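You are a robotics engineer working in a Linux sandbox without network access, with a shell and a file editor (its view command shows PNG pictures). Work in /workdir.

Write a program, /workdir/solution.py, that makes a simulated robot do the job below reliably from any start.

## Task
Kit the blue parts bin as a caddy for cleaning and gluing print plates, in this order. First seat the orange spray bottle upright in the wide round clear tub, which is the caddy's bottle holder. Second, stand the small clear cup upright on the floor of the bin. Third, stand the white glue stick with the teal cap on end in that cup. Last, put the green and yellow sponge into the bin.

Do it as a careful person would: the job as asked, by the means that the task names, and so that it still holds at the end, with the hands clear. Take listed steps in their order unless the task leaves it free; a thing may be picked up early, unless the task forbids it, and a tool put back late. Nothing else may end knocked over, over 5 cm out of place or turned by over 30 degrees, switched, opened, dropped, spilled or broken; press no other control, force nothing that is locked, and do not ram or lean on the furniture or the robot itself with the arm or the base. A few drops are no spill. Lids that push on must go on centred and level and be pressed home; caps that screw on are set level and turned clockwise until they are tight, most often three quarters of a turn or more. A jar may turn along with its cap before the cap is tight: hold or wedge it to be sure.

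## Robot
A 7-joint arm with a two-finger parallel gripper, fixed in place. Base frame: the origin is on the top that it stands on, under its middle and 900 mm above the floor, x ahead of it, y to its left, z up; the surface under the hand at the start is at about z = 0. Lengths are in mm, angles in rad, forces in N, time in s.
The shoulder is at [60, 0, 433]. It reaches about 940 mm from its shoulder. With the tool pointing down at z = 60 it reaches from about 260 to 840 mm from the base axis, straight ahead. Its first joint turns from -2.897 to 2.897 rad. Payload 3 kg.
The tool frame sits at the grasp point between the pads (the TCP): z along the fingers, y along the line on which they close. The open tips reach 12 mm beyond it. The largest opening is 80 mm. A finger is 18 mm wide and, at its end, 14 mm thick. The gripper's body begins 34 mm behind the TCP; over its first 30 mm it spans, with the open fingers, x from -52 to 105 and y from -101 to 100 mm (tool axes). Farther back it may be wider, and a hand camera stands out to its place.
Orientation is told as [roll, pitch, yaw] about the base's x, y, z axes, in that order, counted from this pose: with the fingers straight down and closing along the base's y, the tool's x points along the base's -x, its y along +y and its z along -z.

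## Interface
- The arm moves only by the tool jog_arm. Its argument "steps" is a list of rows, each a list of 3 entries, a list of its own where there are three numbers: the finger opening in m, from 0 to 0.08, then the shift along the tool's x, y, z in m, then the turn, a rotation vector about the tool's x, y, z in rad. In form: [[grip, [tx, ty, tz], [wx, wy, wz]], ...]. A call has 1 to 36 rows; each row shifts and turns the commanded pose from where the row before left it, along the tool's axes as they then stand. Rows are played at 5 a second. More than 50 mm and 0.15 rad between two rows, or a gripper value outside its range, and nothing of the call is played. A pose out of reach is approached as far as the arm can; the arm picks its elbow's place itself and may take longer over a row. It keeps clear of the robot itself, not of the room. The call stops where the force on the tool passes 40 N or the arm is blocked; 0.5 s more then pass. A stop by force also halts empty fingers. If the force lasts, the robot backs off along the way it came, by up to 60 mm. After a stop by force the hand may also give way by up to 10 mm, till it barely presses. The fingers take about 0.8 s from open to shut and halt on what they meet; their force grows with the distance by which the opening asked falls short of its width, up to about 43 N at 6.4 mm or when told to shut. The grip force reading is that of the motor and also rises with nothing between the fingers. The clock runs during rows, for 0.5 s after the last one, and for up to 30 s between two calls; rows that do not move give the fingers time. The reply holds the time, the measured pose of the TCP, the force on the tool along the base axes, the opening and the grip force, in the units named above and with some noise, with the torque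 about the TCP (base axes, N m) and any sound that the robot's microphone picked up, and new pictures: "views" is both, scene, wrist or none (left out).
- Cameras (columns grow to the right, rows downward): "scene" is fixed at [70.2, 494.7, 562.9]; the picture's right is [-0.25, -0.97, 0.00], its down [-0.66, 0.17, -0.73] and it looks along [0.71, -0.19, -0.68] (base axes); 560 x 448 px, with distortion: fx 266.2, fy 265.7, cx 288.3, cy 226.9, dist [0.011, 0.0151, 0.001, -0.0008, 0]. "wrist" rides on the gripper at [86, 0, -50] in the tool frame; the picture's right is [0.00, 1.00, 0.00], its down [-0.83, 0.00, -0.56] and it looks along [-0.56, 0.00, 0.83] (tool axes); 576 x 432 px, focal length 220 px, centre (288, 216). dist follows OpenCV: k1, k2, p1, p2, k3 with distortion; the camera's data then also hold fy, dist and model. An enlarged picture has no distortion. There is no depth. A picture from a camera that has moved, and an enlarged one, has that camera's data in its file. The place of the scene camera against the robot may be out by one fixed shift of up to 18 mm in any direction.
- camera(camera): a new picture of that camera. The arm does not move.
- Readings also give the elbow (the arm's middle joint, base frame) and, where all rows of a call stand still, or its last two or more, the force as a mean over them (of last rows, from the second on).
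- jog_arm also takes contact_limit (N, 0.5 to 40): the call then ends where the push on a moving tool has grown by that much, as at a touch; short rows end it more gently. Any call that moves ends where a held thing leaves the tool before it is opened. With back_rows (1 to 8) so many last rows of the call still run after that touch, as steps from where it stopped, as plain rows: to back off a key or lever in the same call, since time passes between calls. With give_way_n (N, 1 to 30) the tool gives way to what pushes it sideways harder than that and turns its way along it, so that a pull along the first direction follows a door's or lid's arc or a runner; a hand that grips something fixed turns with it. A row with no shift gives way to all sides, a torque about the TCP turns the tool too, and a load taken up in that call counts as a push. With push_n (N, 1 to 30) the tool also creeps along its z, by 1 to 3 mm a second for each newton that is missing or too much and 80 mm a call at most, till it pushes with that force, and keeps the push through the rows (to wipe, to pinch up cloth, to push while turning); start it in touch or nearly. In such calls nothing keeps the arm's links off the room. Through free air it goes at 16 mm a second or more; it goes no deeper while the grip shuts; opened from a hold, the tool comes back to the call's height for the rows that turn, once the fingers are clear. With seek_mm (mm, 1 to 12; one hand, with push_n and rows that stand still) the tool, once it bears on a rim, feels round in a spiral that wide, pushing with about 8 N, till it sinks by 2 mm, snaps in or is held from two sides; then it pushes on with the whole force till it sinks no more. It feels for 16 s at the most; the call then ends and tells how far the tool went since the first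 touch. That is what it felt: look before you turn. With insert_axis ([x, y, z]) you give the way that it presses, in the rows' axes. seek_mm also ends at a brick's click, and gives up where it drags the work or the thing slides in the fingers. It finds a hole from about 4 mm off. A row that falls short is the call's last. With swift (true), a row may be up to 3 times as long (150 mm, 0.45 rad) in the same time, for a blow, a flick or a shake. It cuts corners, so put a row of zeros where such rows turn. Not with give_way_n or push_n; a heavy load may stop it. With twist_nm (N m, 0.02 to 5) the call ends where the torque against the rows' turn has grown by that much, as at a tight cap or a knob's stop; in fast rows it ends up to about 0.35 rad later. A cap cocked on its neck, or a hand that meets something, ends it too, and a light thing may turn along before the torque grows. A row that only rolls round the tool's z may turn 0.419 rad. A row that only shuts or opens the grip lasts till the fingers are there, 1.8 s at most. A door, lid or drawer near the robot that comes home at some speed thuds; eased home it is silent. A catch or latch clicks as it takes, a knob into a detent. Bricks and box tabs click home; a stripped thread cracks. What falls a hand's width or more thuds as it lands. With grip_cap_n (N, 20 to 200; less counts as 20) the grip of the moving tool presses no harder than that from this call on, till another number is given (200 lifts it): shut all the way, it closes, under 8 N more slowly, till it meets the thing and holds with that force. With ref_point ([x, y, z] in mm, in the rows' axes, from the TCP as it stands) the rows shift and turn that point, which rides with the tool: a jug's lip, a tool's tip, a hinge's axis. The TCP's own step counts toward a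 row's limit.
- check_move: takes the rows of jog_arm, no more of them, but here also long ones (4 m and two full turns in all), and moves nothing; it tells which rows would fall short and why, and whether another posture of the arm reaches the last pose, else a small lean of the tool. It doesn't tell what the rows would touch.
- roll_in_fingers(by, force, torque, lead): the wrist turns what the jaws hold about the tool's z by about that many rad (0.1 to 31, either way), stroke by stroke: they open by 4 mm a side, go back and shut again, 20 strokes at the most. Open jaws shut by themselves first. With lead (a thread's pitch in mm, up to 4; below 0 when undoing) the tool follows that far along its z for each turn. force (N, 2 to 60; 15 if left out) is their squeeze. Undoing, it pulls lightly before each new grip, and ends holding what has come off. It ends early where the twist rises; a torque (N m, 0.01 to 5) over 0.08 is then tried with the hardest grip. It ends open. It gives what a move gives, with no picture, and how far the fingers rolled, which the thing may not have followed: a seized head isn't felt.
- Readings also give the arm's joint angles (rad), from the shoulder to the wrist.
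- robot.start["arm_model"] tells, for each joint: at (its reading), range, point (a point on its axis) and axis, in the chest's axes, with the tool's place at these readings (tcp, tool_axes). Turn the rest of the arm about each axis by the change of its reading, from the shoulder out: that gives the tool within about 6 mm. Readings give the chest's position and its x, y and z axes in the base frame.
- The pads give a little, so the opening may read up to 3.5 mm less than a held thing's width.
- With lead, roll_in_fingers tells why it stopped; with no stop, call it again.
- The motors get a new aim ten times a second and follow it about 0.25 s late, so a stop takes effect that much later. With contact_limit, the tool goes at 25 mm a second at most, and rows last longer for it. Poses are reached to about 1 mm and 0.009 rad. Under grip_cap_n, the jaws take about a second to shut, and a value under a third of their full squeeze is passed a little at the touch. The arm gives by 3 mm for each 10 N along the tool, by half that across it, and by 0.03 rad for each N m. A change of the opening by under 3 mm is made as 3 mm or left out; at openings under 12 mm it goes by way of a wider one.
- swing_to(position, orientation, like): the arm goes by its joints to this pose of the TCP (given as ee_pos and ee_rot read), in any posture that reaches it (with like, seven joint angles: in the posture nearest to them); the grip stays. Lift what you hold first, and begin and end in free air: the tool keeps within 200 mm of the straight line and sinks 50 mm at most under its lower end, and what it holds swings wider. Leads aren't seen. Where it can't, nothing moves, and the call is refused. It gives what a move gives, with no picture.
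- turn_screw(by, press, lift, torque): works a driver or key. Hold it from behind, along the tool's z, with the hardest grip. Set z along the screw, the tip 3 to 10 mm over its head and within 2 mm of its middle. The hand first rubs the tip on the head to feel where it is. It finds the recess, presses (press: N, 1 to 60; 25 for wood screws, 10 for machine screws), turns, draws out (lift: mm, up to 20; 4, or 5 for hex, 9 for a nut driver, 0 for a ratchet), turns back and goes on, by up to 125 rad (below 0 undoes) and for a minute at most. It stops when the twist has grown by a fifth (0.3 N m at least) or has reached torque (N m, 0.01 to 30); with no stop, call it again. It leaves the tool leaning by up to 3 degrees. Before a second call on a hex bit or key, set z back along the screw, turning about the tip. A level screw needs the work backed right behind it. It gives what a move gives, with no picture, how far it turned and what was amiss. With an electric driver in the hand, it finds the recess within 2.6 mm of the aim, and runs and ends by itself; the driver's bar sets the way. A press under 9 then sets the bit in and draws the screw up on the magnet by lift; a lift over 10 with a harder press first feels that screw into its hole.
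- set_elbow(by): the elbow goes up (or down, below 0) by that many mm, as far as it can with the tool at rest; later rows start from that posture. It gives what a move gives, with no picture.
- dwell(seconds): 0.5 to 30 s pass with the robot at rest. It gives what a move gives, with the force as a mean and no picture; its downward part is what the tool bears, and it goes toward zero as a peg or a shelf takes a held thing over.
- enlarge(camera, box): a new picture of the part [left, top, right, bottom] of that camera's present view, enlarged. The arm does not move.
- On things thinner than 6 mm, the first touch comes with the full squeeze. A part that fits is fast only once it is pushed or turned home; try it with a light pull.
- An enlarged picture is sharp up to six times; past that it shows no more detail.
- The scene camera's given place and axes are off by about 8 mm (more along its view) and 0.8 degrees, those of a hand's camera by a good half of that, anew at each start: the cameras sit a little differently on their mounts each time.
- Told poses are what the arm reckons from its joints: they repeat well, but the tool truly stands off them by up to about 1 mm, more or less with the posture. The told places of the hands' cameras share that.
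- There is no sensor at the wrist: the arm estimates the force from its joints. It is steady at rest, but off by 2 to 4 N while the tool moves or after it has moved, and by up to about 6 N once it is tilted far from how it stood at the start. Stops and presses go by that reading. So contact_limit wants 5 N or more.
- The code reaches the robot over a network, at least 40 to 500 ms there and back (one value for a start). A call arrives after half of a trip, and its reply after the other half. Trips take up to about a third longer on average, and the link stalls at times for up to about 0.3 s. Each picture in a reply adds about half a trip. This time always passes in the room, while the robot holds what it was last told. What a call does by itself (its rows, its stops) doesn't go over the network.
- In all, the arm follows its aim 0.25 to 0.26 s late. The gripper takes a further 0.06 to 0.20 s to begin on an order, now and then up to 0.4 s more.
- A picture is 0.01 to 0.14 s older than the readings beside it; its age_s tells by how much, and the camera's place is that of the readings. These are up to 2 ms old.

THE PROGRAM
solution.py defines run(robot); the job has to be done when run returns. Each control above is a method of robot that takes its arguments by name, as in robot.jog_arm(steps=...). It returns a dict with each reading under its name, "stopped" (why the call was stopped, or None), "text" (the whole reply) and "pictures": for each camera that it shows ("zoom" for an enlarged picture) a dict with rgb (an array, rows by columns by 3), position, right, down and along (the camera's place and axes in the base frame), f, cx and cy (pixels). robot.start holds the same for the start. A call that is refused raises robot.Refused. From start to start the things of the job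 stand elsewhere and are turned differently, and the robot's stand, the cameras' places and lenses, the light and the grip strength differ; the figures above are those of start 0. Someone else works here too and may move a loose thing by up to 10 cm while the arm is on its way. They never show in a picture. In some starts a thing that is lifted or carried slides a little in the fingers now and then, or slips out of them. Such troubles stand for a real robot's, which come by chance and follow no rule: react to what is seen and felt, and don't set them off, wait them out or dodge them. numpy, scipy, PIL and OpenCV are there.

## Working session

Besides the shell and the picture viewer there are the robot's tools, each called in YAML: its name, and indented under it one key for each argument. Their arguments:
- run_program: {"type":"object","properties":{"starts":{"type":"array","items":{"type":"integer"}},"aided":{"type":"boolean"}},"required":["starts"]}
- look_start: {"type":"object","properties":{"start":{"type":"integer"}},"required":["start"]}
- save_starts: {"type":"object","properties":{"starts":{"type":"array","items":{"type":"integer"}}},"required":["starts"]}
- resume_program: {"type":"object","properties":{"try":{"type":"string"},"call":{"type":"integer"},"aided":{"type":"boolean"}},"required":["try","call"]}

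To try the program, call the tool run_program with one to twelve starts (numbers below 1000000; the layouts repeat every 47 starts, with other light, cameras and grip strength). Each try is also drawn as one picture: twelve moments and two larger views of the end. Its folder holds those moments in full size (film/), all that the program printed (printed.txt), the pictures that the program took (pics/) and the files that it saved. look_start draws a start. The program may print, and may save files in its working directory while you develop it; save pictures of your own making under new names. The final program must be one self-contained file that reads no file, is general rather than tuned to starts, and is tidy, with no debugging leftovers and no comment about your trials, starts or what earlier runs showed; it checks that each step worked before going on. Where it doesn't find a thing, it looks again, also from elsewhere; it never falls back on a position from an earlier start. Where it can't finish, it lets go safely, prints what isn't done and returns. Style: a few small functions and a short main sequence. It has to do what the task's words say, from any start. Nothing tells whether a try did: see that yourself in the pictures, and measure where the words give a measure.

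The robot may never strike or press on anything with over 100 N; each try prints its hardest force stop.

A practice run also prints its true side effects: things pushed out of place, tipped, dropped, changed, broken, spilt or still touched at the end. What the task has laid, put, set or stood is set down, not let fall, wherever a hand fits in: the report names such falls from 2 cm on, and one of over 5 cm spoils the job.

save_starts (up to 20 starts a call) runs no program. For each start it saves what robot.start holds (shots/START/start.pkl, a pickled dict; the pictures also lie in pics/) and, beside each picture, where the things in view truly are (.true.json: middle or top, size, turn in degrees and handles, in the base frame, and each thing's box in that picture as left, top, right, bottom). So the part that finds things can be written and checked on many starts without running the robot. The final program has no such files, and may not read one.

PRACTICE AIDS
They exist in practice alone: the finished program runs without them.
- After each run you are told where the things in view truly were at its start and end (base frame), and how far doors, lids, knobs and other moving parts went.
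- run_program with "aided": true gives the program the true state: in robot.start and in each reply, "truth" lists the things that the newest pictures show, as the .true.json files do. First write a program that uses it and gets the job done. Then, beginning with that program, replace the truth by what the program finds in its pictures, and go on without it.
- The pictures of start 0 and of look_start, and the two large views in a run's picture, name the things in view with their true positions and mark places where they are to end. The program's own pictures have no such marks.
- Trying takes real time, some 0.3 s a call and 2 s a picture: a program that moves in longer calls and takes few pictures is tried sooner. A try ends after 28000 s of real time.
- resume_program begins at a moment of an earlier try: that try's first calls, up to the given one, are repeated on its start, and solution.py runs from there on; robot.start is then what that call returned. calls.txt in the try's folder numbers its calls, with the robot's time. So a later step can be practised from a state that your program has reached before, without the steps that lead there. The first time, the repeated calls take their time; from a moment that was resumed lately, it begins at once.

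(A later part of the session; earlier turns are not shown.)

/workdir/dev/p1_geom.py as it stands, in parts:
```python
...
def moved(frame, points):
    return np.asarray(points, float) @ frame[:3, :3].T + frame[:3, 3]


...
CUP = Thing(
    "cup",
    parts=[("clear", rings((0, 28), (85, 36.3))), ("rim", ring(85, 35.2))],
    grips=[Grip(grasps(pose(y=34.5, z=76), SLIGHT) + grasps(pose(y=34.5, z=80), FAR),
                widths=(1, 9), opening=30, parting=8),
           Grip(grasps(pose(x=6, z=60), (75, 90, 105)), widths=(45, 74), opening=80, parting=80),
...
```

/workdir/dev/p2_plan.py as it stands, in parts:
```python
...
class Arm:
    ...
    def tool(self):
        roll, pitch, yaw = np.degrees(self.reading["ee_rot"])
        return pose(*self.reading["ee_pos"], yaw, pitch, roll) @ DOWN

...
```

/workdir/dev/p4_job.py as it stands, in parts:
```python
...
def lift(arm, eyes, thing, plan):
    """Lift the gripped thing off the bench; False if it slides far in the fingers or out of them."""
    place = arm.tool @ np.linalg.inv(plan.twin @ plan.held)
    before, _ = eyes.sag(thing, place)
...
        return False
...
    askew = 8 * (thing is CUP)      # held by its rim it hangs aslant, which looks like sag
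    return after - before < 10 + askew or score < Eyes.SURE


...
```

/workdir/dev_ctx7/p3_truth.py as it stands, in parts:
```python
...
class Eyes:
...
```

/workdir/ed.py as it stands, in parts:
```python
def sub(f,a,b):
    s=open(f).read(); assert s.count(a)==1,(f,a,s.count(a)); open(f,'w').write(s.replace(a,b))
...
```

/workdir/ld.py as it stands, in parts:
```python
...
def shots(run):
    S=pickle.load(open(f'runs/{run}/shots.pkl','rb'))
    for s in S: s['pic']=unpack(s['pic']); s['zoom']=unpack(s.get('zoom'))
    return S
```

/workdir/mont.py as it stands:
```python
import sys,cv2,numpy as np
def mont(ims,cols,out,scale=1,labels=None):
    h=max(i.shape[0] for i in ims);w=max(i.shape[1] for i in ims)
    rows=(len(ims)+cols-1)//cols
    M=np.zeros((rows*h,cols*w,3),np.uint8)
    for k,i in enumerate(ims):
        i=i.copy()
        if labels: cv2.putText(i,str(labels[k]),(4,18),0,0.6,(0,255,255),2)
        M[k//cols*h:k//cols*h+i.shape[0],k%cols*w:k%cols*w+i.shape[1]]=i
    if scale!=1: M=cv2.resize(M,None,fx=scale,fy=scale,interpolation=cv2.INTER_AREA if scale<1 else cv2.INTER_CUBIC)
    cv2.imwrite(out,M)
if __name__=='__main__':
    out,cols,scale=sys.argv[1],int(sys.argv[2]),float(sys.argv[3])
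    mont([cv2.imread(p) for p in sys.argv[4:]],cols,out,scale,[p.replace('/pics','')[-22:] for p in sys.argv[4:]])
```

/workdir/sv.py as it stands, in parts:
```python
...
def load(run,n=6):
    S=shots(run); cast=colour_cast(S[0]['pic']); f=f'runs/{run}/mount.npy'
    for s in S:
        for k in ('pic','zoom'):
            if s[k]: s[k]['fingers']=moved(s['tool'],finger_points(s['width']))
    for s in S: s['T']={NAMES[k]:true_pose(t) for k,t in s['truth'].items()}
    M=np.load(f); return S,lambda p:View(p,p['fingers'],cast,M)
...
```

run_program:
  starts: [1003,1010]
  aided: true

```text
start 1003: the program ran to its end; ended at 895 s after 355 calls; force stops 0; side effects: none; picture: runs/040_start1003/film.png
truly, at the start (base frame, mm): alcohol spray bottle middle [284.0, 241.0, 112.0], turned -144.0 degrees; sample tub middle [707.0, 283.0, 45.0], turned -135.0 degrees; rinsing cup middle [665.0, 568.0, 43.0], turned -126.0 degrees; sample bin top [742.0, 318.0, 4.0], turned -45.0 degrees; glue stick middle [311.0, 170.0, 49.0], turned -50.0 degrees; sponge middle [559.0, 276.0, 16.0]; parts bin middle [742.0, 318.0, 63.0], turned -45.0 degrees; small spray bottle trigger middle [309.0, 259.0, 180.0], turned to -0.0 degrees (shut 0.0, open 20.0); sanding block middle [495.0, 184.0, 15.0], turned -47.0 degrees; plastic scraper middle [450.0, 132.0, 6.0], turned -135.0 degrees; printed box lid middle [622.0, 156.0, 11.0], turned -135.0 degrees; squirrel figurine middle [541.0, 48.0, 28.0], turned 175.0 degrees; chick figurine middle [602.0, 359.0, 20.0], turned -105.0 degrees; kitchen scale middle [400.0, 11.0, 9.0], turned -135.0 degrees; fox figurine middle [634.0, 397.0, 25.0], turned -145.0 degrees; kitchen scale tare button middle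 [300.0, 33.0, 19.0], slid to -0.0 (shut 0.0, open 2.0)
truly, at the end (base frame, mm): alcohol spray bottle middle [447.0, 409.0, 22.0], turned 163.0 degrees; sample tub middle [707.0, 283.0, 45.0], turned -135.0 degrees; rinsing cup middle [665.0, 568.0, 43.0], turned -126.0 degrees; glue stick middle [311.0, 170.0, 49.0], turned -50.0 degrees; sponge middle [559.0, 276.0, 16.0]; parts bin middle [742.0, 318.0, 63.0], turned -45.0 degrees; small spray bottle trigger middle [496.0, 464.0, 16.0], turned to -0.0 degrees (shut 0.0, open 20.0); chick figurine middle [602.0, 359.0, 20.0], turned -105.0 degrees; fox figurine middle [634.0, 397.0, 25.0], turned -145.0 degrees; gnome figurine middle [719.0, 476.0, 37.0], turned -150.0 degrees; sanding block middle [495.0, 184.0, 15.0], turned -47.0 degrees; owl figurine middle [755.0, 517.0, 30.0], turned -125.0 degrees; printed box lid middle [622.0, 156.0, 11.0], turned -135.0 degrees; plastic scraper middle [450.0, 132.0, 6.0], turned -135.0 degrees
truly, parts that move: small spray bottle trigger turns from 0 (shut) to 20 (open) degrees: -0 at the start, -0 to -0 on the way, -0 at the end; kitchen scale tare button slides from 0 (shut) to 2 (open) mm: -0 at the start, -0 to -0 on the way, -0 at the end; green sun gear turns from 0 (shut) to 360 (open) degrees: 0 at the start, 0 to 0 on the way, 0 at the end
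Stopped: the spray bottle did not get to its place
Not done: seat the spray bottle in the tub
Not done: stand the cup in the bin
Not done: stand the glue stick in the cup
Not done: put the sponge into the bin

start 1010: the program ran to its end; ended at 855 s after 379 calls; force stops 0; side effects: none; picture: runs/040_start1010/film.png
truly, at the start (base frame, mm): alcohol spray bottle middle [277.0, 322.0, 112.0], turned 29.0 degrees; sample tub middle [672.0, 248.0, 45.0], turned -135.0 degrees; rinsing cup middle [601.0, 617.0, 43.0], turned 161.0 degrees; sample bin top [707.0, 283.0, 4.0], turned -45.0 degrees; glue stick middle [305.0, 421.0, 49.0], turned 59.0 degrees; sponge middle [431.0, 299.0, 16.0]; parts bin middle [707.0, 283.0, 63.0], turned -45.0 degrees; filament spool middle [775.0, -68.0, 563.0], turned -135.0 degrees; squirrel figurine middle [505.0, 13.0, 28.0], turned 175.0 degrees; printed box lid middle [587.0, 120.0, 11.0], turned -135.0 degrees; plastic mug middle [710.0, -59.0, 55.0], turned 165.0 degrees; scrap tin middle [696.0, 67.0, 30.0], turned -135.0 degrees; sanding block middle [460.0, 149.0, 15.0], turned -47.0 degrees; plastic scraper middle [415.0, 97.0, 6.0], turned -135.0 degrees; filament spool middle [530.0, -205.0, 34.0], turned -115.0 degrees; kitchen scale middle [364.0, -25.0, 9.0], turned -135.0 degrees
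truly, at the end (base frame, mm): alcohol spray bottle middle [669.0, 239.0, 120.0], turned 105.0 degrees; sample tub middle [672.0, 248.0, 45.0], turned -135.0 degrees; rinsing cup middle [736.0, 353.0, 47.0], turned -111.0 degrees; sample bin top [707.0, 283.0, 4.0], turned -45.0 degrees; glue stick middle [737.0, 352.0, 57.0], turned -47.0 degrees; sponge middle [755.0, 294.0, 52.0]; parts bin middle [707.0, 283.0, 63.0], turned -45.0 degrees; small spray bottle trigger middle [677.0, 209.0, 188.0], turned to -0.0 degrees (shut 0.0, open 20.0); penguin figurine middle [642.0, 403.0, 27.0], turned -115.0 degrees; fox figurine middle [599.0, 362.0, 25.0], turned -145.0 degrees; gnome figurine middle [683.0, 441.0, 37.0], turned -150.0 degrees; chick figurine middle [567.0, 324.0, 20.0], turned -105.0 degrees; owl figurine middle [719.0, 482.0, 30.0], turned -125.0 degrees; printed box lid middle [587.0, 120.0, 11.0], turned -135.0 degrees; scrap tin middle [696.0, 67.0, 30.0], turned -135.0 degrees; sanding block middle [460.0, 149.0, 15.0], turned -47.0 degrees
truly, parts that move: small spray bottle trigger turns from 0 (shut) to 20 (open) degrees: -0 at the start, -0 to -0 on the way, -0 at the end; kitchen scale tare button slides from 0 (shut) to 2 (open) mm: -0 at the start, -0 to -0 on the way, -0 at the end
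```

```bash
cd /workdir; ./sh.sh 040_start1003 040_start1010; grep -n -E "^(plan|  staged|TOPPLE|GRIP|SLID|LOST|BLOCKED|see|set down|sag)" runs/040_start1003/log.txt | cut -c1-230 | sed -n 8,70p
```

```text
=== 040_start1003
 | spra t1.0 l1.0 d2.1 G23.9 LOST spray bottle [#24 stud spra 0.09 e[-62.2, -105.0, 90.0]]  | spra t1.1 l1.0 dinf S5.7[1.3] G34.2 SLID spray bottle STOP(15 {'contact_limit': 8} t=308.0 [448.4, 437.6, 24.0] in row 15: the force on the tool change)  | spra t1.1 l1.0 dinf S5.7[1.3] G35.1 SLID spray bottle STOP(15 {'contact_limit': 8} t=381.7 [446.9, 436.8, 24.6] in row 15: the force on the tool change)  | spra t1.1 l1.0 dinf S5.7[1.3] G33.8 SLID spray bottle  | spra t1.1 l1.0 dinf S5.7[1.3] G33.4 SLID spray bottle STOP(15 {'contact_limit': 8} t=537.5 [446.5, 438.8, 24.8] in row 15: the force on the tool change)  | spra t1.1 l1.0 dinf S5.7[1.3] G34.2 SLID spray bottle STOP(15 {'contact_limit': 8} t=617.2 [446.1, 437.9, 24.9] in row 15: the force on the tool change)  | spra t1.1 l1.0 dinf S5.7[1.3] G34.6 SLID spray bottle STOP(15 {'contact_limit': 8} t=696.3 [445.7, 436.2, 24.4] in row 15: the force on the tool change)  | spra t1.1 l1.0 dinf S5.7[1.3] G33.2 SLID spray bottle STOP(15 {'contact_limit': 8} t=775.5 [445.9, 438.2, 24.1] in row 15: the force on the tool change)  | spra t1.1 l1.0 dinf S5.7[1.3] G34.9 SLID spray bottle STOP(15 {'contact_limit': 8} t=852.7 [445.2, 436.4, 24.5] in row 15: the force on the tool change)
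Stopped: the spray bottle did not get to its place
Not done: seat the spray bottle in the tub
Not done: stand the cup in the bin
Not done: stand the glue stick in the cup
Not done: put the sponge into the bin
=== 040_start1010
 | spra t1.0 l1.0 d2.0 G23.9 LOST spray bottle SHORT 30.9 [#24 stud spra 0.12 e[-53.1, -72.9, 90.0]]  | spra t1.2 l1.0 dinf S7.6[3.1] G34.6 SLID spray bottle  | spra t1.2 l1.0 dinf S7.5[3.] G32.7 SLID spray bottle [#37 stud spra 0.22 e[12.8, -10.6, -0.2]]  | spra t1.2 l1.0 dinf S7.4[2.8] G33.8 short-3.0 STOP(14 {'contact_limit': 8} t=409.2 [426.4, 426.0, 147.1] in row 13: the force on the tool change)  | spra t1.0 l1.0 d2.0 G23.9 short-3.0  | cup t1.1 l2.6 d4.8 [#53 conf cup 0.01 e[-29.0, 63.4, 0.0]] [#56 stud cup 0.03 e[-37.0, 61.7, 0.0]]  | cup t1.0 l2.6 d3.6 G4.9 short13.0  | glue t1.0 l2.7 d3.8 G25.1 short2.0  | spon t1.2 l2.6 dinf S8.7[2.2] G41.0 short-3.0  | spon t1.0 l2.6 d3.6 G18.2 short12.0
74:see #18 confirm spray bottle 0.67 [275.5, 235.3, 0.0] rpy[0.0, 0.0, 35.7] err [-2.4, -1.3, 0.0] yaw -0.3
76:see #19 confirm spray bottle 0.62 [275.0, 235.0, 0.0] rpy[0.0, 0.0, 35.8] err [-2.9, -1.6, 0.0] yaw -0.2
81:GRIP spray bottle 23.9 22.2
82:see #20 sag spray bottle 0.66 [275.6, 235.6, 5.5] rpy[-0.1, -0.3, 35.6] err [-2.9, -2.2, 5.5] yaw -0.4 -5.5
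84:see #21 sag spray bottle 0.69 [275.6, 235.6, 50.5] rpy[-0.1, -0.3, 35.6] err [-2.9, -1.2, 7.5] yaw -0.4 -8.5
85:TOPPLE spray bottle [339.4, 303.6, 0.0] rpy[0.0, 0.0, -31.1] -90
92:LOST spray bottle
105:see #24 study spray bottle 0.09 [376.9, 304.4, -0.0] rpy[0.0, 0.0, -3.7] err [-62.2, -105.0, 90.0] yaw 20.3 tilt 95
107:see #24 near by spray bottle 0.48 [390.2, 310.4, 26.0] rpy[-90.0, 0.0, -25.1] err [-1.9, -0.2, 4.0] yaw -25.1 tilt 95
108:see #24 tilted spray bottle 0.63 [391.5, 310.2, 32.8] rpy[-94.7, 0.1, -24.2] err [-2.5, 0.2, 1.5] yaw -26.3 tilt 95
109:see #24 tilted spray bottle 0.63 [391.7, 310.3, 33.1] rpy[-94.9, -0.1, -24.0] err [-2.6, 0.4, 1.5] yaw -26.2 tilt 95
110:see #24 tilted spray bottle 0.52 [391.4, 310.5, 33.3] rpy[95.0, 4.3, 156.1] err [-15.1, 6.1, 1.0] yaw 153.9 tilt 95
111:plan spray bottle take 1.1 leave 1.0 direct inf 0
113:  staged 5.7 34 [1.3]
118:see #25 confirm spray bottle 0.61 [391.8, 311.4, 32.8] rpy[-94.7, 0.1, -24.1] err [-2.2, 1.4, 1.5] yaw -26.2 tilt 95
120:see #26 confirm spray bottle 0.44 [393.3, 309.9, 32.8] rpy[-94.7, 0.1, -23.4] err [-2.0, 0.6, 1.5] yaw -25.5 tilt 95
125:GRIP spray bottle 34.2 21.9
126:see #27 sag spray bottle 0.39 [392.9, 310.6, 35.4] rpy[-94.7, 0.1, -23.5] err [-1.3, 1.2, 4.2] yaw -25.5 tilt 95 -2.5
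128:see #28 sag spray bottle 0.49 [392.9, 310.6, 60.9] rpy[-94.7, 0.1, -23.5] err [-1.3, 2.2, -7.3] yaw -25.5 tilt 80 14.0
129:SLID spray bottle
144:see #31 study spray bottle 0.66 [392.8, 310.4, 32.8] rpy[-94.7, 0.1, -23.6] err [-2.2, 0.9, 1.5] yaw -25.6 tilt 95
145:plan spray bottle take 1.1 leave 1.0 direct inf 0
147:  staged 5.7 34 [1.3]
152:see #32 confirm spray bottle 0.63 [393.8, 310.7, 32.8] rpy[-94.7, 0.1, -23.1] err [-2.1, 1.7, 1.5] yaw -25.1 tilt 95
154:see #33 confirm spray bottle 0.43 [394.4, 309.9, 32.8] rpy[-94.7, 0.1, -22.7] err [-2.2, 1.2, 1.5] yaw -24.7 tilt 95
159:GRIP spray bottle 35.1 21.8
160:see #34 sag spray bottle 0.35 [393.6, 309.6, 35.2] rpy[-94.8, 0.0, -22.7] err [-1.9, -0.1, 3.8] yaw -24.6 tilt 95 -2.5
162:see #35 sag spray bottle 0.50 [393.6, 309.6, 62.2] rpy[-94.8, 0.0, -22.7] err [-0.9, 1.9, -6.2] yaw -24.6 tilt 80 12.5
163:SLID spray bottle
177:see #38 study spray bottle 0.65 [393.8, 309.4, 32.8] rpy[-94.7, 0.1, -22.8] err [-2.5, 0.6, 1.5] yaw -24.8 tilt 95
178:plan spray bottle take 1.1 leave 1.0 direct inf 0
180:  staged 5.7 34 [1.3]
186:see #39 confirm spray bottle 0.62 [394.3, 310.3, 32.8] rpy[-94.7, 0.1, -22.6] err [-2.3, 1.6, 1.5] yaw -24.7 tilt 95
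188:see #40 confirm spray bottle 0.46 [395.8, 308.9, 32.8] rpy[-94.7, 0.1, -21.7] err [-2.4, 1.0, 1.5] yaw -23.7 tilt 95
193:GRIP spray bottle 33.8 21.9
194:see #41 sag spray bottle 0.38 [395.7, 309.9, 34.7] rpy[-94.4, 0.0, -21.8] err [-1.3, 1.0, 4.1] yaw -23.6 tilt 95 -2.5
196:see #42 sag spray bottle 0.53 [395.7, 309.9, 60.2] rpy[-94.4, 0.0, -21.8] err [-0.3, 2.0, -7.4] yaw -23.5 tilt 80 14.0
197:SLID spray bottle
214:see #45 study spray bottle 0.66 [396.0, 309.1, 32.8] rpy[-94.7, 0.1, -21.6] err [-2.4, 1.3, 1.5] yaw -23.5 tilt 95
215:plan spray bottle take 1.1 leave 1.0 direct inf 0
217:  staged 5.7 34 [1.3]
224:see #46 confirm spray bottle 0.61 [396.1, 309.6, 32.8] rpy[-94.7, 0.1, -21.7] err [-2.2, 1.8, 1.5] yaw -23.6 tilt 95
226:see #47 confirm spray bottle 0.43 [397.4, 309.7, 32.8] rpy[-94.7, 0.1, -20.9] err [-2.3, 2.5, 1.5] yaw -22.8 tilt 95
231:GRIP spray bottle 33.4 22.0
232:see #48 sag spray bottle 0.37 [397.5, 309.8, 37.3] rpy[-94.8, 0.2, -20.7] err [-1.5, 1.8, 4.9] yaw -22.4 tilt 95 -4.0
234:see #49 sag spray bottle 0.50 [397.5, 309.8, 59.8] rpy[-94.8, 0.2, -20.7] err [-0.5, 3.8, -8.6] yaw -22.4 tilt 80 15.5
235:SLID spray bottle
251:see #52 study spray bottle 0.66 [397.0, 308.2, 32.8] rpy[-94.7, 0.1, -21.0] err [-2.5, 0.9, 1.5] yaw -22.8 tilt 95
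252:plan spray bottle take 1.1 leave 1.0 direct inf 0
254:  staged 5.7 34 [1.3]
261:see #53 confirm spray bottle 0.62 [397.9, 308.5, 32.8] rpy[-94.7, 0.1, -20.4] err [-2.5, 1.7, 1.5] yaw -22.3 tilt 95
263:see #54 confirm spray bottle 0.45 [398.6, 307.5, 32.8] rpy[-94.7, 0.1, -20.2] err [-2.4, 0.9, 1.5] yaw -22.0 tilt 95
268:GRIP spray bottle 34.2 22.0
269:see #55 sag spray bottle 0.42 [398.1, 308.1, 34.6] rpy[-94.7, 0.2, -20.2] err [-1.9, 1.5, 3.4] yaw -21.9 tilt 95 -1.0
271:see #56 sag spray bottle 0.49 [398.1, 308.1, 60.1] rpy[-94.7, 0.2, -20.2] err [-0.9, 3.5, -8.1] yaw -21.9 tilt 79 15.5
272:SLID spray bottle
288:see #59 study spray bottle 0.66 [398.8, 306.7, 32.8] rpy[-94.7, 0.1, -20.2] err [-2.1, 0.1, 1.5] yaw -21.9 tilt 95
289:plan spray bottle take 1.1 leave 1.0 direct inf 0
291:  staged 5.7 34 [1.3]
298:see #60 confirm spray bottle 0.64 [399.1, 307.6, 32.8] rpy[-94.7, 0.1, -20.0] err [-2.1, 1.1, 1.5] yaw -21.7 tilt 95
300:see #61 confirm spray bottle 0.47 [400.2, 306.3, 32.8] rpy[-94.7, 0.1, -19.3] err [-2.2, 0.3, 1.5] yaw -21.1 tilt 95
305:GRIP spray bottle 34.6 21.7
306:see #62 sag spray bottle 0.41 [399.7, 306.8, 35.2] rpy[-94.7, 0.1, -19.5] err [-1.6, 0.7, 4.0] yaw -21.1 tilt 95 -2.5
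```

View /workdir/runs/040_start1003/film.png

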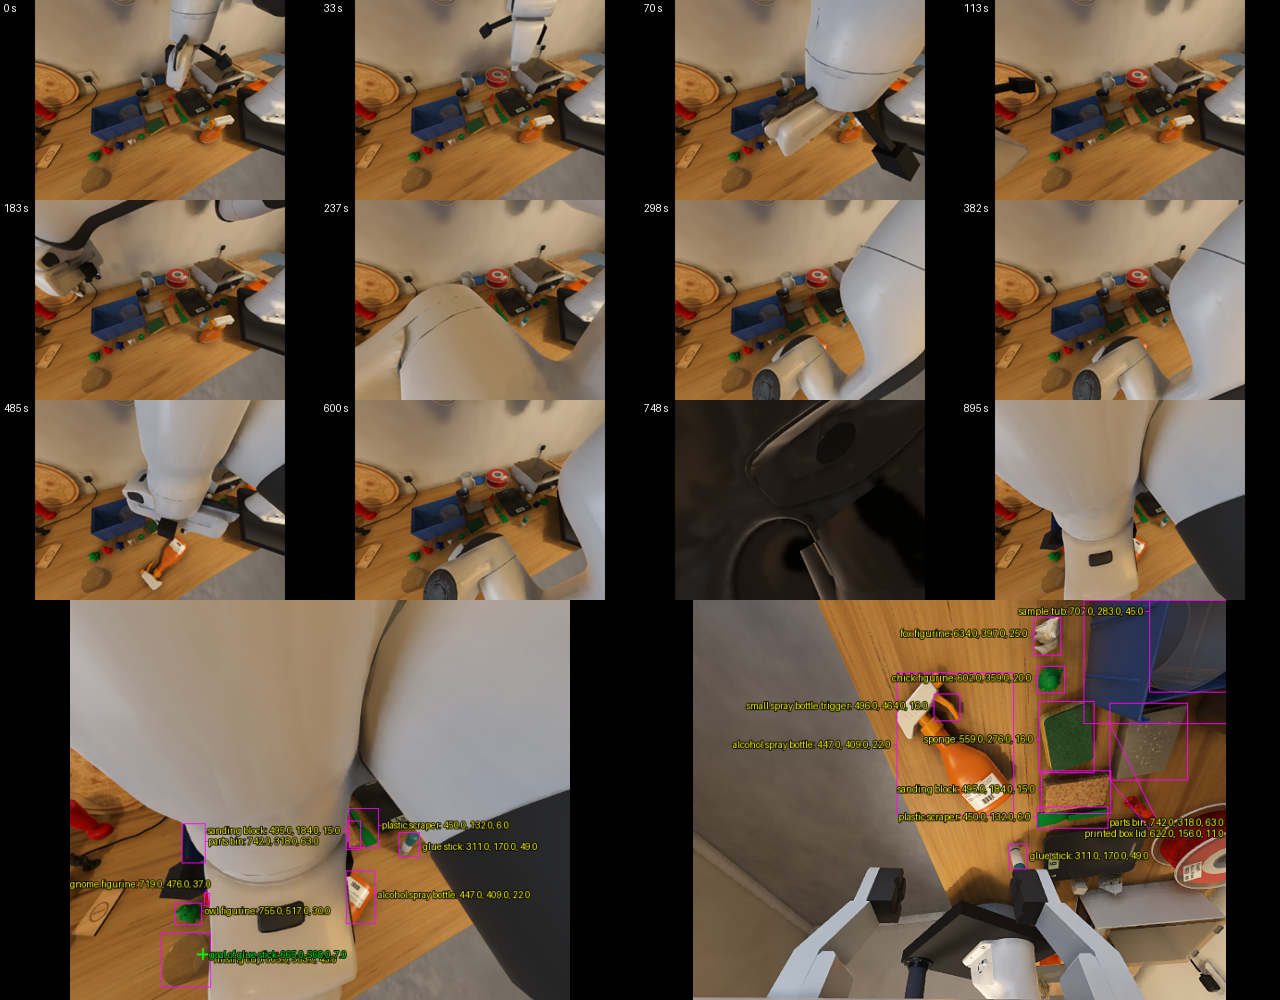

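```bash
cd /workdir && sed -n 180,196p dev/p4_job.py && python - <<'E'
from ed import *
sub(J,"    askew = 8 * (thing is CUP)      # held by its rim it hangs aslant, which looks like sag\n",
"    lever = np.hypot(*(moved(place, thing.parts[0][1]).mean(0) - arm.tool[:3, 3])[:2])\n")
sub(J,"    return after - before < 10 + askew or score < Eyes.SURE","    return after - before < 10 + lever / 4 or score < Eyes.SURE     # held off its middle, it also hangs aslant")
E
sed -n 180,196p dev/p4_job.py; ./build.sh dev/x_lieb.py
```

```text
def lift(arm, eyes, thing, plan):
    """Lift the gripped thing off the bench; False if it slides far in the fingers or out of them."""
    place = arm.tool @ np.linalg.inv(plan.twin @ plan.held)
    before, _ = eyes.sag(thing, place)
    if not (arm.move(raised(arm.tool, thing.gap), 8) and arm.holding):
        return False
    after, score = eyes.sag(thing, raised(place, thing.gap))
    askew = 8 * (thing is CUP)      # held by its rim it hangs aslant, which looks like sag
    return after - before < 10 + askew or score < Eyes.SURE


def set_down(arm, room, thing, plan, goal, slack=0):
    """Carry the thing to the goal and lower it till it touches, or as far as the hand has room."""
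    tool = goal @ plan.held
    heights = np.arange(-3, slack + 1.0)


def lift(arm, eyes, thing, plan):
    """Lift the gripped thing off the bench; False if it slides far in the fingers or out of them."""
    place = arm.tool @ np.linalg.inv(plan.twin @ plan.held)
    before, _ = eyes.sag(thing, place)
    if not (arm.move(raised(arm.tool, thing.gap), 8) and arm.holding):
        return False
    after, score = eyes.sag(thing, raised(place, thing.gap))
    lever = np.hypot(*(moved(place, thing.parts[0][1]).mean(0) - arm.tool[:3, 3])[:2])
    return after - before < 10 + lever / 4 or score < Eyes.SURE     # held off its middle, it also hangs aslant


def set_down(arm, room, thing, plan, goal, slack=0):
    """Carry the thing to the goal and lower it till it touches, or as far as the hand has room."""
    tool = goal @ plan.held
    heights = np.arange(-3, slack + 1.0)
```

run_program:
  starts: [1003,1011,1005]
  aided: true

```text
start 1003: the program ran to its end; ended at 806 s after 306 calls; force stops 0; side effects: none; picture: runs/041_start1003/film.png
truly, at the start (base frame, mm): alcohol spray bottle middle [284.0, 241.0, 112.0], turned -144.0 degrees; sample tub middle [707.0, 283.0, 45.0], turned -135.0 degrees; rinsing cup middle [665.0, 568.0, 43.0], turned -126.0 degrees; sample bin top [742.0, 318.0, 4.0], turned -45.0 degrees; glue stick middle [311.0, 170.0, 49.0], turned -50.0 degrees; sponge middle [559.0, 276.0, 16.0]; parts bin middle [742.0, 318.0, 63.0], turned -45.0 degrees; small spray bottle trigger middle [309.0, 259.0, 180.0], turned to -0.0 degrees (shut 0.0, open 20.0); sanding block middle [495.0, 184.0, 15.0], turned -47.0 degrees; plastic scraper middle [450.0, 132.0, 6.0], turned -135.0 degrees; printed box lid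 middle [622.0, 156.0, 11.0], turned -135.0 degrees; squirrel figurine middle [541.0, 48.0, 28.0], turned 175.0 degrees; chick figurine middle [602.0, 359.0, 20.0], turned -105.0 degrees; kitchen scale middle [400.0, 11.0, 9.0], turned -135.0 degrees; fox figurine middle [634.0, 397.0, 25.0], turned -145.0 degrees; kitchen scale tare button middle [300.0, 33.0, 19.0], slid to -0.0 (shut 0.0, open 2.0)
truly, at the end (base frame, mm): alcohol spray bottle middle [708.0, 269.0, 120.0], turned 120.0 degrees; sample tub middle [707.0, 283.0, 45.0], turned -135.0 degrees; rinsing cup middle [765.0, 384.0, 47.0], turned 171.0 degrees; sample bin top [742.0, 318.0, 4.0], turned -45.0 degrees; glue stick middle [765.0, 381.0, 57.0], turned -167.0 degrees; sponge middle [794.0, 330.0, 52.0]; parts bin middle [742.0, 318.0, 63.0], turned -45.0 degrees; small spray bottle trigger middle [723.0, 242.0, 188.0], turned to -0.0 degrees (shut 0.0, open 20.0); penguin figurine middle [677.0, 438.0, 27.0], turned -115.0 degrees; fox figurine middle [634.0, 397.0, 25.0], turned -145.0 degrees; gnome figurine middle [719.0, 476.0, 37.0], turned -150.0 degrees; chick figurine middle [602.0, 359.0, 20.0], turned -105.0 degrees; owl figurine middle [755.0, 517.0, 30.0], turned -125.0 degrees; printed box lid middle [622.0, 156.0, 11.0], turned -135.0 degrees; scrap tin middle [732.0, 103.0, 30.0], turned -135.0 degrees; print offcut middle [741.0, 85.0, 9.0], turned -123.0 degrees
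truly, parts that move: small spray bottle trigger turns from 0 (shut) to 20 (open) degrees: -0 at the start, -0 to -0 on the way, -0 at the end; kitchen scale tare button slides from 0 (shut) to 2 (open) mm: -0 at the start, -0 to -0 on the way, -0 at the end; green sun gear turns from 0 (shut) to 360 (open) degrees: 0 at the start, 0 to 0 on the way, 0 at the end

start 1011: the program ran to its end; ended at 1220 s after 518 calls; force stops 0; side effects: none; picture: runs/041_start1011/film.png
truly, at the start (base frame, mm): alcohol spray bottle middle [461.0, -383.0, 112.0], turned 79.0 degrees; sample tub middle [283.0, -707.0, 45.0], turned 135.0 degrees; rinsing cup middle [686.0, -597.0, 43.0], turned -19.0 degrees; sample bin top [318.0, -742.0, 4.0], turned -135.0 degrees; glue stick middle [208.0, -211.0, 49.0], turned 143.0 degrees; sponge middle [310.0, -523.0, 16.0]; parts bin middle [318.0, -742.0, 63.0], turned -135.0 degrees; small spray bottle trigger middle [455.0, -413.0, 180.0], turned to -0.0 degrees (shut 0.0, open 20.0)
truly, at the end (base frame, mm): alcohol spray bottle middle [248.0, -669.0, 120.0], turned 15.0 degrees; sample tub middle [255.0, -673.0, 45.0], turned 137.0 degrees; rinsing cup middle [360.0, -732.0, 47.0], turned 177.0 degrees; sample bin top [292.0, -704.0, 4.0], turned -135.0 degrees; glue stick middle [359.0, -732.0, 57.0], turned -102.0 degrees; sponge middle [302.0, -753.0, 52.0]; parts bin middle [292.0, -704.0, 63.0], turned -135.0 degrees; fox figurine middle [397.0, -634.0, 25.0], turned 125.0 degrees; chick figurine middle [359.0, -602.0, 20.0], turned 165.0 degrees; penguin figurine middle [438.0, -677.0, 27.0], turned 155.0 degrees; gnome figurine middle [476.0, -719.0, 37.0], turned 120.0 degrees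; owl figurine middle [517.0, -755.0, 30.0], turned 145.0 degrees; printed box lid middle [144.0, -610.0, 11.0], turned 135.0 degrees; print offcut middle [120.0, -723.0, 9.0], turned 135.0 degrees; scrap tin middle [103.0, -732.0, 30.0], turned 135.0 degrees; sanding block middle [184.0, -495.0, 15.0], turned -137.0 degrees
truly, parts that move: small spray bottle trigger turns from 0 (shut) to 20 (open) degrees: -0 at the start, -0 to -0 on the way, -0 at the end; kitchen scale tare button slides from 0 (shut) to 2 (open) mm: -0 at the start, -0 to -0 on the way, -0 at the end; green gear turns from 0 (shut) to 360 (open) degrees: -0 at the start, -0 to -0 on the way, -0 at the end; green gear turns from 0 (shut) to 360 (open) degrees: -0 at the start, -0 to -0 on the way, -0 at the end; green gear turns from 0 (shut) to 360 (open) degrees: -0 at the start, -0 to -0 on the way, -0 at the end; green sun gear turns from 0 (shut) to 360 (open) degrees: 0 at the start, 0 to 0 on the way, 0 at the end; green gear turns from 0 (shut) to 360 (open) degrees: -0 at the start, -0 to -0 on the way, -0 at the end; green gear turns from 0 (shut) to 360 (open) degrees: -0 at the start, -0 to -0 on the way, -0 at the end

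start 1005: the program ran to its end; ended at 216 s after 95 calls; force stops 0; side effects: none; picture: runs/041_start1005/film.png
truly, at the start (base frame, mm): alcohol spray bottle middle [487.0, 386.0, 112.0], turned 9.0 degrees; sample tub middle [672.0, 248.0, 45.0], turned -135.0 degrees; rinsing cup middle [520.0, 558.0, 43.0], turned 99.0 degrees; glue stick middle [275.0, 124.0, 49.0], turned -154.0 degrees; sponge middle [361.0, 287.0, 16.0]; parts bin middle [707.0, 283.0, 63.0], turned -45.0 degrees; small spray bottle trigger middle [457.0, 381.0, 180.0], turned to -0.0 degrees (shut 0.0, open 20.0)
truly, at the end (base frame, mm): alcohol spray bottle middle [487.0, 386.0, 112.0], turned 8.0 degrees; sample tub middle [672.0, 248.0, 45.0], turned -135.0 degrees; rinsing cup middle [520.0, 558.0, 43.0], turned 99.0 degrees; glue stick middle [275.0, 124.0, 49.0], turned -154.0 degrees; sponge middle [361.0, 287.0, 16.0]; parts bin middle [707.0, 283.0, 63.0], turned -45.0 degrees; small spray bottle trigger middle [457.0, 382.0, 180.0], turned to -0.0 degrees (shut 0.0, open 20.0); chick figurine middle [567.0, 324.0, 20.0], turned -105.0 degrees; fox figurine middle [599.0, 362.0, 25.0], turned -145.0 degrees; penguin figurine middle [642.0, 403.0, 27.0], turned -115.0 degrees; gnome figurine middle [683.0, 441.0, 37.0], turned -150.0 degrees; owl figurine middle [719.0, 482.0, 30.0], turned -125.0 degrees; sanding block middle [460.0, 149.0, 15.0], turned -47.0 degrees; printed box lid middle [587.0, 120.0, 11.0], turned -135.0 degrees; plastic scraper middle [415.0, 97.0, 6.0], turned -135.0 degrees; squirrel figurine middle [505.0, 13.0, 28.0], turned 175.0 degrees
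truly, parts that move: small spray bottle trigger turns from 0 (shut) to 20 (open) degrees: -0 at the start, -0 to -0 on the way, -0 at the end; kitchen scale tare button slides from 0 (shut) to 2 (open) mm: -0 at the start, -0 to -0 on the way, -0 at the end
Stopped: no toppling spot
Not done: seat the spray bottle in the tub
Not done: stand the cup in the bin
Not done: stand the glue stick in the cup
Not done: put the sponge into the bin
```

```bash
cd /workdir; ./sh.sh 041_start1003 041_start1011; grep -n -E "^(plan|  staged|TOPPLE|GRIP|SLID|LOST|BLOCKED|set down|see.* sag)" runs/041_start1011/log.txt | cut -c1-200
```

```text
=== 041_start1003
 | spra t1.0 l1.0 d2.1 G23.9 LOST spray bottle [#24 stud spra 0.07 e[-115.6, -55.4, 90.0]]  | spra t1.1 l1.0 dinf S5.5[1.1] G34.9 short-3.0 STOP(15 {'contact_limit': 8} t=341.1 [360.7, 384.6, 148.3] in row 13: the force on the tool change)  | spra t1.0 l1.0 d2.0 G23.9 short-3.0 STOP(14 {'contact_limit': 8} t=436.5 [702.0, 279.8, 208.1] in row 14: the force on the tool change)  | cup t1.1 l3.1 d5.4 G4.6 short17.0  | glue t1.1 l2.8 d3.9 G24.6 short2.0  | spon t6.4 l2.6 dinf S13.0[6.4] G41.8 short-3.0  | spon t1.0 l2.6 d3.6 G18.9 short12.0
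=== 041_start1011
G3.0  | spra t1.0 l1.0 d2.0 [#24 conf spra 0.53 e[1.3, 5.3, 0.0]] G24.0 LOST spray bottle [#29 stud spra 0.06 e[-48.1, 93.3, 90.0]]  | spra t1.1 l1.0 dinf S6.0[1.6] G30.5 short-3.0 SOUND  heard: thud [#36 stud spra 0.00 e[60.6, -142.3, 90.0]]  | spra t2.0 l1.0 dinf S6.5[2.] G35.5 short-3.0 STOP(14 {'contact_limit': 8} t=583.9 [437.5, -414.1, 147.4] in row 12: the force on the tool change)  | spra t1.0 l1.0 d2.0 G24.0 short-3.0  | cup t1.5 l2.6 d7.8 S7.2[1.5] G5.0 short-3.0 STOP(11 {'contact_limit': 8} t=739.6 [462.6, -454.9, 81.4] in row 11: the force on the tool change)  | cup t1.0 l2.6 d3.6 G4.5 short13.0  | glue t1.2 l2.7 d4.0 G25.0 short6.0 STOP(32 {} t=866.8 [244.6, -301.0, 112.9] in row 12: the held thing left the tool) LOST glue stick [#83 stud glue -0.00 e[24.2, -46.1, 0.0]]  | glue t1.0 l2.7 d3.7 G24.5 SLID glue stick  | glue t1.1 l2.7 d3.8 G25.0 short1.0  | spon t8.5 l2.6 dinf S18.7[8.5] STOP(1 {'grip_cap_n': 200} t=1069.7 [339.1, -526.2, 23.9] in row 1: the held thing left the tool;) G39.5 short-3.0  | spon t1.0 l2.6 d3.6 STOP(1 {'grip_cap_n': 200} t=1167.1 [423.2, -447.4, 86.5] in row 1: the held thing left the tool;) G18.2 short12.0
77:GRIP bin 3.0 25.6
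96:plan spray bottle take 1.0 leave 1.0 direct 2.0 0
108:GRIP spray bottle 24.0 26.0
109:see #25 sag spray bottle 0.55 [462.4, -369.7, 2.0] rpy[-0.1, 0.0, -99.5] err [0.4, 5.8, 2.0] yaw -0.5 -2.5
111:see #26 sag spray bottle 0.56 [462.4, -369.7, 45.5] rpy[-0.1, 0.0, -99.5] err [0.4, 6.8, 3.5] yaw -0.5 -4.0
112:TOPPLE spray bottle [350.5, -368.2, 0.0] rpy[0.0, 0.0, -135.9] -90
119:LOST spray bottle
139:plan spray bottle take 1.1 leave 1.0 direct inf 0
141:  staged 6.0 39 [1.6]
152:GRIP spray bottle 30.5 26.3
153:see #32 sag spray bottle 0.59 [337.7, -438.7, 31.6] rpy[-94.8, -1.4, -121.0] err [4.7, 0.7, 0.3] yaw 67.3 tilt 95 0.5
155:see #33 sag spray bottle 0.18 [337.7, -438.7, 64.6] rpy[-94.8, -1.4, -121.0] err [5.7, -0.3, -0.7] yaw 67.7 tilt 73 9.5
156:set down spray bottle [354.0, -396.0, 139.0] rpy[0.0, -90.0, 0.0] short by -3.0 room [90.5 93.3]
231:plan spray bottle take 2.0 leave 1.0 direct inf 0
233:  staged 6.5 33 [2.]
246:GRIP spray bottle 35.5 25.9
247:see #51 sag spray bottle 0.45 [228.2, -159.2, 35.8] rpy[94.3, 4.4, 36.9] err [-1.7, 0.3, 5.0] yaw 40.2 tilt 95 -2.5
249:see #52 sag spray bottle 0.43 [228.2, -159.2, 61.3] rpy[94.3, 4.4, 36.9] err [-0.7, -0.7, -7.5] yaw 40.2 tilt 80 14.0
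250:set down spray bottle [438.0, -414.0, 139.0] rpy[180.0, 75.0, -105.0] short by -3.0 room [34.1 36.9]
272:plan spray bottle take 1.0 leave 1.0 direct 2.0 1
284:GRIP spray bottle 24.0 25.6
285:see #58 sag spray bottle 0.69 [441.3, -389.2, 1.4] rpy[-0.1, -0.2, 169.8] err [-0.8, 0.8, 1.4] yaw -0.2 -1.0
287:see #59 sag spray bottle 0.71 [441.3, -389.2, 43.4] rpy[-0.1, -0.2, 169.8] err [0.2, 0.8, 1.4] yaw -0.2 -1.0
288:set down spray bottle [254.6, -667.2, 208.0] rpy[-180.0, 0.0, -165.4] short by -3.0 room [72.5 75.3]
308:plan cup take 1.5 leave 2.6 direct 7.8 32
310:  staged 7.2 18 [1.5]
324:GRIP cup 5.0 24.5
325:see #65 sag cup 0.44 [687.3, -595.4, -0.9] rpy[-0.0, -0.4, -8.7] err [2.0, 3.7, -0.9] tilt 1 2.0
327:see #66 sag cup 0.43 [687.3, -595.4, 26.6] rpy[-0.0, -0.4, -8.7] err [4.0, 3.7, 0.6] tilt 3 6.5
328:set down cup [461.2, -456.1, 80.0] rpy[180.0, -35.0, 150.0] short by -3.0 room [ 99.2 100.5]
349:plan cup take 1.0 leave 2.6 direct 3.6 0
361:GRIP cup 4.5 26.1
362:see #72 sag cup 0.48 [446.6, -480.2, 4.8] rpy[-0.1, 0.4, -166.8] err [3.3, 1.6, 5.8] tilt 2 -2.5
364:see #73 sag cup 0.41 [446.6, -480.2, 33.8] rpy[-0.1, 0.4, -166.8] err [4.3, 3.6, 8.8] tilt 5 0.5
365:set down cup [330.1, -739.3, 80.0] rpy[-180.0, 0.0, -75.4] short by 13.0 room [-14.   7.]
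386:plan glue stick take 1.2 leave 2.7 direct 4.0 10
398:GRIP glue stick 25.0 25.5
399:see #79 sag glue stick 0.71 [202.3, -213.4, -3.6] rpy[-0.2, -0.1, 29.7] err [0.2, 0.6, -3.6] 3.5
401:see #80 sag glue stick 0.73 [202.3, -213.4, 22.4] rpy[-0.2, -0.1, 29.7] err [0.2, 0.6, -3.6] 3.5
402:set down glue stick [359.7, -732.3, 95.0] rpy[180.0, -18.0, -0.0] short by 6.0 room [-5.4  6.2]
405:LOST glue stick
424:plan glue stick take 1.0 leave 2.7 direct 3.7 6
436:GRIP glue stick 24.5 25.9
437:see #86 sag glue stick 0.77 [228.0, -262.7, -1.7] rpy[-0.1, 0.0, 66.8] err [-0.1, 0.4, -1.7] 2.0
439:see #87 sag glue stick 0.79 [228.0, -262.7, 12.3] rpy[-0.1, 0.0, 66.8] err [-0.1, 0.4, 1.3] 14.0
440:SLID glue stick
459:plan glue stick take 1.1 leave 2.7 direct 3.8 6
473:GRIP glue stick 25.0 26.2
474:see #93 sag glue stick 0.75 [227.5, -261.0, -2.3] rpy[0.1, 0.2, 78.3] err [-0.3, 1.1, -2.3] 2.0
476:see #94 sag glue stick 0.74 [227.5, -261.0, 23.7] rpy[0.1, 0.2, 78.3] err [-1.3, 1.1, -2.3] 2.0
477:set down glue stick [359.7, -732.3, 95.0] rpy[180.0, -10.0, -90.0] short by 1.0 room [-2.2  6.7]
504:plan sponge take 8.5 leave 2.6 direct inf 0
506:  staged 18.7 1 [8.5]
518:GRIP sponge 39.5 6.4
519:see #100 sag sponge 0.39 [309.2, -527.2, 16.5] rpy[-0.1, -0.1, -178.2] err [4.2, 0.8, -0.5] yaw 174.9 0.5
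521:see #101 sag sponge 0.37 [309.2, -527.2, 39.5] rpy[-0.1, -0.1, -178.2] err [4.2, 0.8, -0.5] yaw 175.5 3.5
522:set down sponge [411.5, -431.9, 78.0] rpy[60.0, -90.0, 0.0] short by -3.0 room [99. 99.]
544:plan sponge take 1.0 leave 2.6 direct 3.6 29
558:GRIP sponge 18.2 5.7
559:see #107 sag sponge 0.53 [408.5, -439.0, 48.5] rpy[90.0, 89.9, 150.0] err [2.0, -0.8, 1.5] yaw -59.0 -1.0
561:see #108 sag sponge 0.56 [408.5, -439.0, 73.0] rpy[90.0, 89.9, 150.0] err [2.0, -0.8, 0.0] yaw -59.4 0.5
562:set down sponge [299.0, -737.2, 91.0] rpy[180.0, 0.0, -75.4] short by 12.0 room [-3.7  7. ]
```

```bash
cd /workdir && sed -n 139,176p runs/041_start1011/log.txt | cut -c1-260; python - <<'E'
import pickle,cv2,numpy as np
from mont import mont
S=pickle.load(open('runs/041_start1011/shots.pkl','rb'))
ims=[];lab=[]
for i in list(range(27,36))+[49,50,51]:
    if 'pic' in S[i]:
        im=cv2.imdecode(S[i]['pic']['png'],1)[...,::-1].copy(); ims.append(cv2.resize(im,(480,int(480*im.shape[0]/im.shape[1])))[:400]); lab.append(i+1)
mont(ims,4,'m.png',0.75,lab)
E
```

```text
plan spray bottle take 1.1 leave 1.0 direct inf 0
   spots [[-285.0, -108.0], [-259.0, -176.0], [-256.0, -44.0]]
  staged 6.0 39 [1.6]
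  grasp [0.0, 0.0, 139.0] rpy[-90.0, -90.0, 0.0] goal in bin [-259.3, -175.8, -0.0] rpy[0.0, 0.0, -134.6] False
   jog 13 {} t=319.4 p=[453.4, -508.4, 280.2] r=[0.033, -0.08, 2.603] F=[-0.2, 0.2, 2.5] w=52.0 ff=0.0 q=[-0.85, 0.48, -0.06, 1.78, -0.04, 0.94, -3.48]
   jog 6 {} t=321.6 p=[453.4, -509.0, 115.8] r=[0.031, -0.084, 2.602] F=[0.3, -0.2, -0.8] w=52.0 ff=0.1 q=[-0.87, 0.79, -0.04, 1.74, -0.05, 0.67, -3.46]
see #30 confirm spray bottle 0.48 [336.5, -436.0, 31.9] rpy[-94.8, -1.6, -121.5] err [2.9, 2.4, 0.8] yaw 66.7 tilt 95
   jog 3 {} t=323.6 p=[454.5, -508.5, 64.8] r=[0.031, -0.086, 2.585] F=[1.2, -0.5, 1.3] w=52.0 ff=0.0 q=[-0.87, 0.91, -0.03, 1.68, -0.06, 0.62, -3.43]
see #31 confirm spray bottle 0.44 [336.3, -439.8, 31.9] rpy[-94.8, -1.6, -120.6] err [3.6, 0.2, 0.8] yaw 67.7 tilt 95
   jog 1 {} t=325.2 p=[455.1, -511.0, 65.8] r=[0.026, -0.084, 2.609] F=[0.2, -0.5, -0.3] w=52.0 ff=0.1 q=[-0.88, 0.91, -0.02, 1.68, -0.06, 0.62, -3.46]
   jog 5 {'contact_limit': 9} t=327.9 p=[456.3, -510.1, 20.3] r=[0.026, -0.084, 2.609] F=[0.5, -0.1, 0.6] w=52.0 ff=0.0 q=[-0.93, 1.02, 0.02, 1.61, -0.14, 0.58, -3.41]
   jog 1 {'grip_cap_n': 200} t=329.3 p=[456.3, -510.2, 20.4] r=[0.025, -0.084, 2.599] F=[0.8, 0.5, 0.9] w=30.5 ff=26.0 q=[-0.93, 1.02, 0.02, 1.61, -0.14, 0.58, -3.4]
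   jog 2 {} t=330.5 p=[456.3, -510.2, 20.4] r=[0.025, -0.084, 2.599] F=[0.9, 0.5, 0.8] w=30.5 ff=26.3 q=[-0.93, 1.02, 0.02, 1.61, -0.14, 0.58, -3.4]
GRIP spray bottle 30.5 26.3
see #32 sag spray bottle 0.59 [337.7, -438.7, 31.6] rpy[-94.8, -1.4, -121.0] err [4.7, 0.7, 0.3] yaw 67.3 tilt 95 0.5
   jog 6 {} t=333.0 p=[455.5, -509.7, 62.0] r=[0.026, -0.082, 2.601] F=[0.0, 0.5, -4.1] w=29.2 ff=26.4 q=[-0.94, 0.92, 0.04, 1.68, -0.14, 0.62, -3.4]
see #33 sag spray bottle 0.18 [337.7, -438.7, 64.6] rpy[-94.8, -1.4, -121.0] err [5.7, -0.3, -0.7] yaw 67.7 tilt 73 9.5
set down spray bottle [354.0, -396.0, 139.0] rpy[0.0, -90.0, 0.0] short by -3.0 room [90.5 93.3]
   carry heights [60, 60, 61, 62, 63, 64, 66, 69, 71, 74, 73, 73, 70, 69, 66, 63, 59, 55, 46, 46, 46, 46, 46, 46, 46, 46, 46, 46, 46, 46, 46, 45, 45, 45, 45, 45, 44, 44, 44, 44, 43, 43, 43, 43, 43, 42, 42, 42, 42, 42, 42, 42, 42, 42, 42, 42, 42, 42, 42, 42, 42
   jog 32 {} t=340.8 p=[406.3, -456.0, 155.9] r=[0.031, 0.7, 1.387] F=[-0.7, 1.8, -6.7] w=28.2 ff=26.0 q=[0.2, 0.97, -0.88, 2.29, 0.5, -0.0, -2.24]
   elbow t=343.9 p=[406.2, -456.5, 155.7] r=[0.023, 0.703, 1.379] F=[0.2, 0.7, -7.9] w=28.2 ff=25.6 q=[-0.39, 0.6, -0.51, 2.16, -1.41, 0.32, -0.8] TEXT out of reach, approached as far as the arm can: row 1
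   jog 32 {} t=351.1 p=[354.3, -396.1, 180.7] r=[2.089, 1.569, 2.095] F=[-0.1, -1.0, -6.8] w=28.0 ff=26.3 q=[-0.26, 1.13, -0.46, 1.46, -0.47, 1.93, -0.63]
   elbow t=352.3 p=[354.3, -396.1, 180.8] r=[2.157, 1.569, 2.161] F=[1.0, -0.5, -5.2] w=27.8 ff=25.6 q=[-0.36, 1.1, -0.34, 1.45, -0.54, 1.97, -0.57] TEXT out of reach, approached as far as the arm can: row 1
   jog 1 {'contact_limit': 14} t=353.3 p=[353.8, -396.7, 178.0] r=[-2.183, 1.567, -2.187] F=[2.2, -0.4, -5.7] w=27.8 ff=25.4 q=[-0.36, 1.11, -0.34, 1.44, -0.54, 1.97, -0.56]
   jog 15 {'contact_limit': 8} t=357.1 p=[354.1, -395.2, 136.5] r=[-0.588, 1.567, -0.583] F=[2.2, -1.9, -8.1] w=27.8 ff=26.4 q=[-0.38, 1.2, -0.32, 1.37, -0.51, 1.95, -0.54]
   jog 1 {'grip_cap_n': 200} t=358.5 p=[354.2, -395.2, 136.3] r=[-0.979, 1.566, -0.976] F=[0.8, -3.3, -2.1] w=51.8 ff=0.1 q=[-0.38, 1.2, -0.32, 1.36, -0.51, 1.95, -0.54]
   jog 2 {} t=359.7 p=[354.2, -395.1, 136.3] r=[-0.937, 1.567, -0.932] F=[1.0, -3.2, -1.8] w=51.8 ff=0.1 q=[-0.38, 1.2, -0.32, 1.36, -0.51, 1.95, -0.54]
   jog 6 {} t=361.7 p=[398.5, -394.9, 135.7] r=[-0.873, 1.567, -0.869] F=[0.0, -1.8, -2.3] w=51.8 ff=0.2 q=[-0.37, 1.32, -0.32, 1.12, -0.5, 2.08, -0.6]
   jog 32 {} t=368.9 p=[390.6, -379.0, 299.9] r=[-0.007, 0.888, -1.0] F=[0.7, -1.5, -4.2] w=52.0 ff=0.2 q=[-0.49, 0.65, -0.49, 1.58, 0.26, 1.88, -0.08]
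   elbow t=370.2 p=[390.3, -378.2, 300.0] r=[-0.007, 0.888, -0.995] F=[1.9, -2.0, -4.1] w=51.8 ff=0.0 q=[-0.65, 0.61, -0.29, 1.59, 0.18, 1.86, -0.01] TEXT out of reach, approached as far as the arm can: row 1
   jog 30 {} t=377.2 p=[378.8, -358.0, 299.0] r=[0.009, 0.016, -2.23] F=[1.9, -0.6, -5.4] w=51.8 ff=0.1 q=[-0.46, -0.0, -0.39, 2.45, 0.03, 0.68, 1.36]
   elbow t=378.3 p=[378.9, -357.8, 299.2] r=[0.01, 0.014, -2.23] F=[0.8, 0.4, -4.8] w=51.8 ff=0.1 q=[-0.46, -0.0, -0.39, 2.45, 0.02, 0.68, 1.37] TEXT out of reach, approached as far as the arm can: row 1
   jog 1 {} t=379.3 p=[379.0, -357.5, 299.6] r=[0.002, 0.002, -2.239] F=[-0.7, -0.2, -5.5] w=51.8 ff=0.1 q=[-0.46, -0.0, -0.39, 2.45, 0.0, 0.69, 1.4]
   jog 32 {} t=387.1 p=[314.2, -384.1, 302.6] r=[-0.011, 0.007, -0.14] F=[-0.1, 1.4, 0.6] w=51.8 ff=0.1 q=[-0.48, -0.06, -0.51, 2.51, -0.07, 0.69, -0.79] TEXT heard: thud
   elbow t=388.2 p=[314.2, -384.1, 302.7] r=[-0.011, 0.007, -0.141] F=[-0.1, 1.4, 0.6] w=51.8 ff=0.1 q=[-0.48, -0.06, -0.51, 2.51, -0.07, 0.69, -0.79] TEXT out of reach, approached as far as the arm can: row 1
   jog 1 {} t=389.3 p=[314.5, -383.0, 300.0] r=[-0.003, 0.002, -0.142] F=[1.2, -1.9, 1.0] w=51.8 ff=0.1 q=[-0.48, -0.06, -0.51, 2.51, -0.05, 0.68, -0.8]
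   elbow t=390.4 p=[314.5, -383.0, 300.1] r=[-0.003, 0.002, -0.142] F=[1.2, -1.8, 1.0] w=51.8 ff=0.1 q=[-0.48, -0.06, -0.51, 2.51, -0.05, 0.68, -0.8] TEXT out of reach, approached as far as the arm can: row 1
   jog 1 {} t=391.4 p=[314.2, -384.4, 300.1] r=[-0.003, 0.002, -0.133] F=[-0.7, 0.8, 1.3] w=51.8 ff=0.1 q=[-0.48, -0.06, -0.51, 2.51, -0.05, 0.68, -0.82]
```

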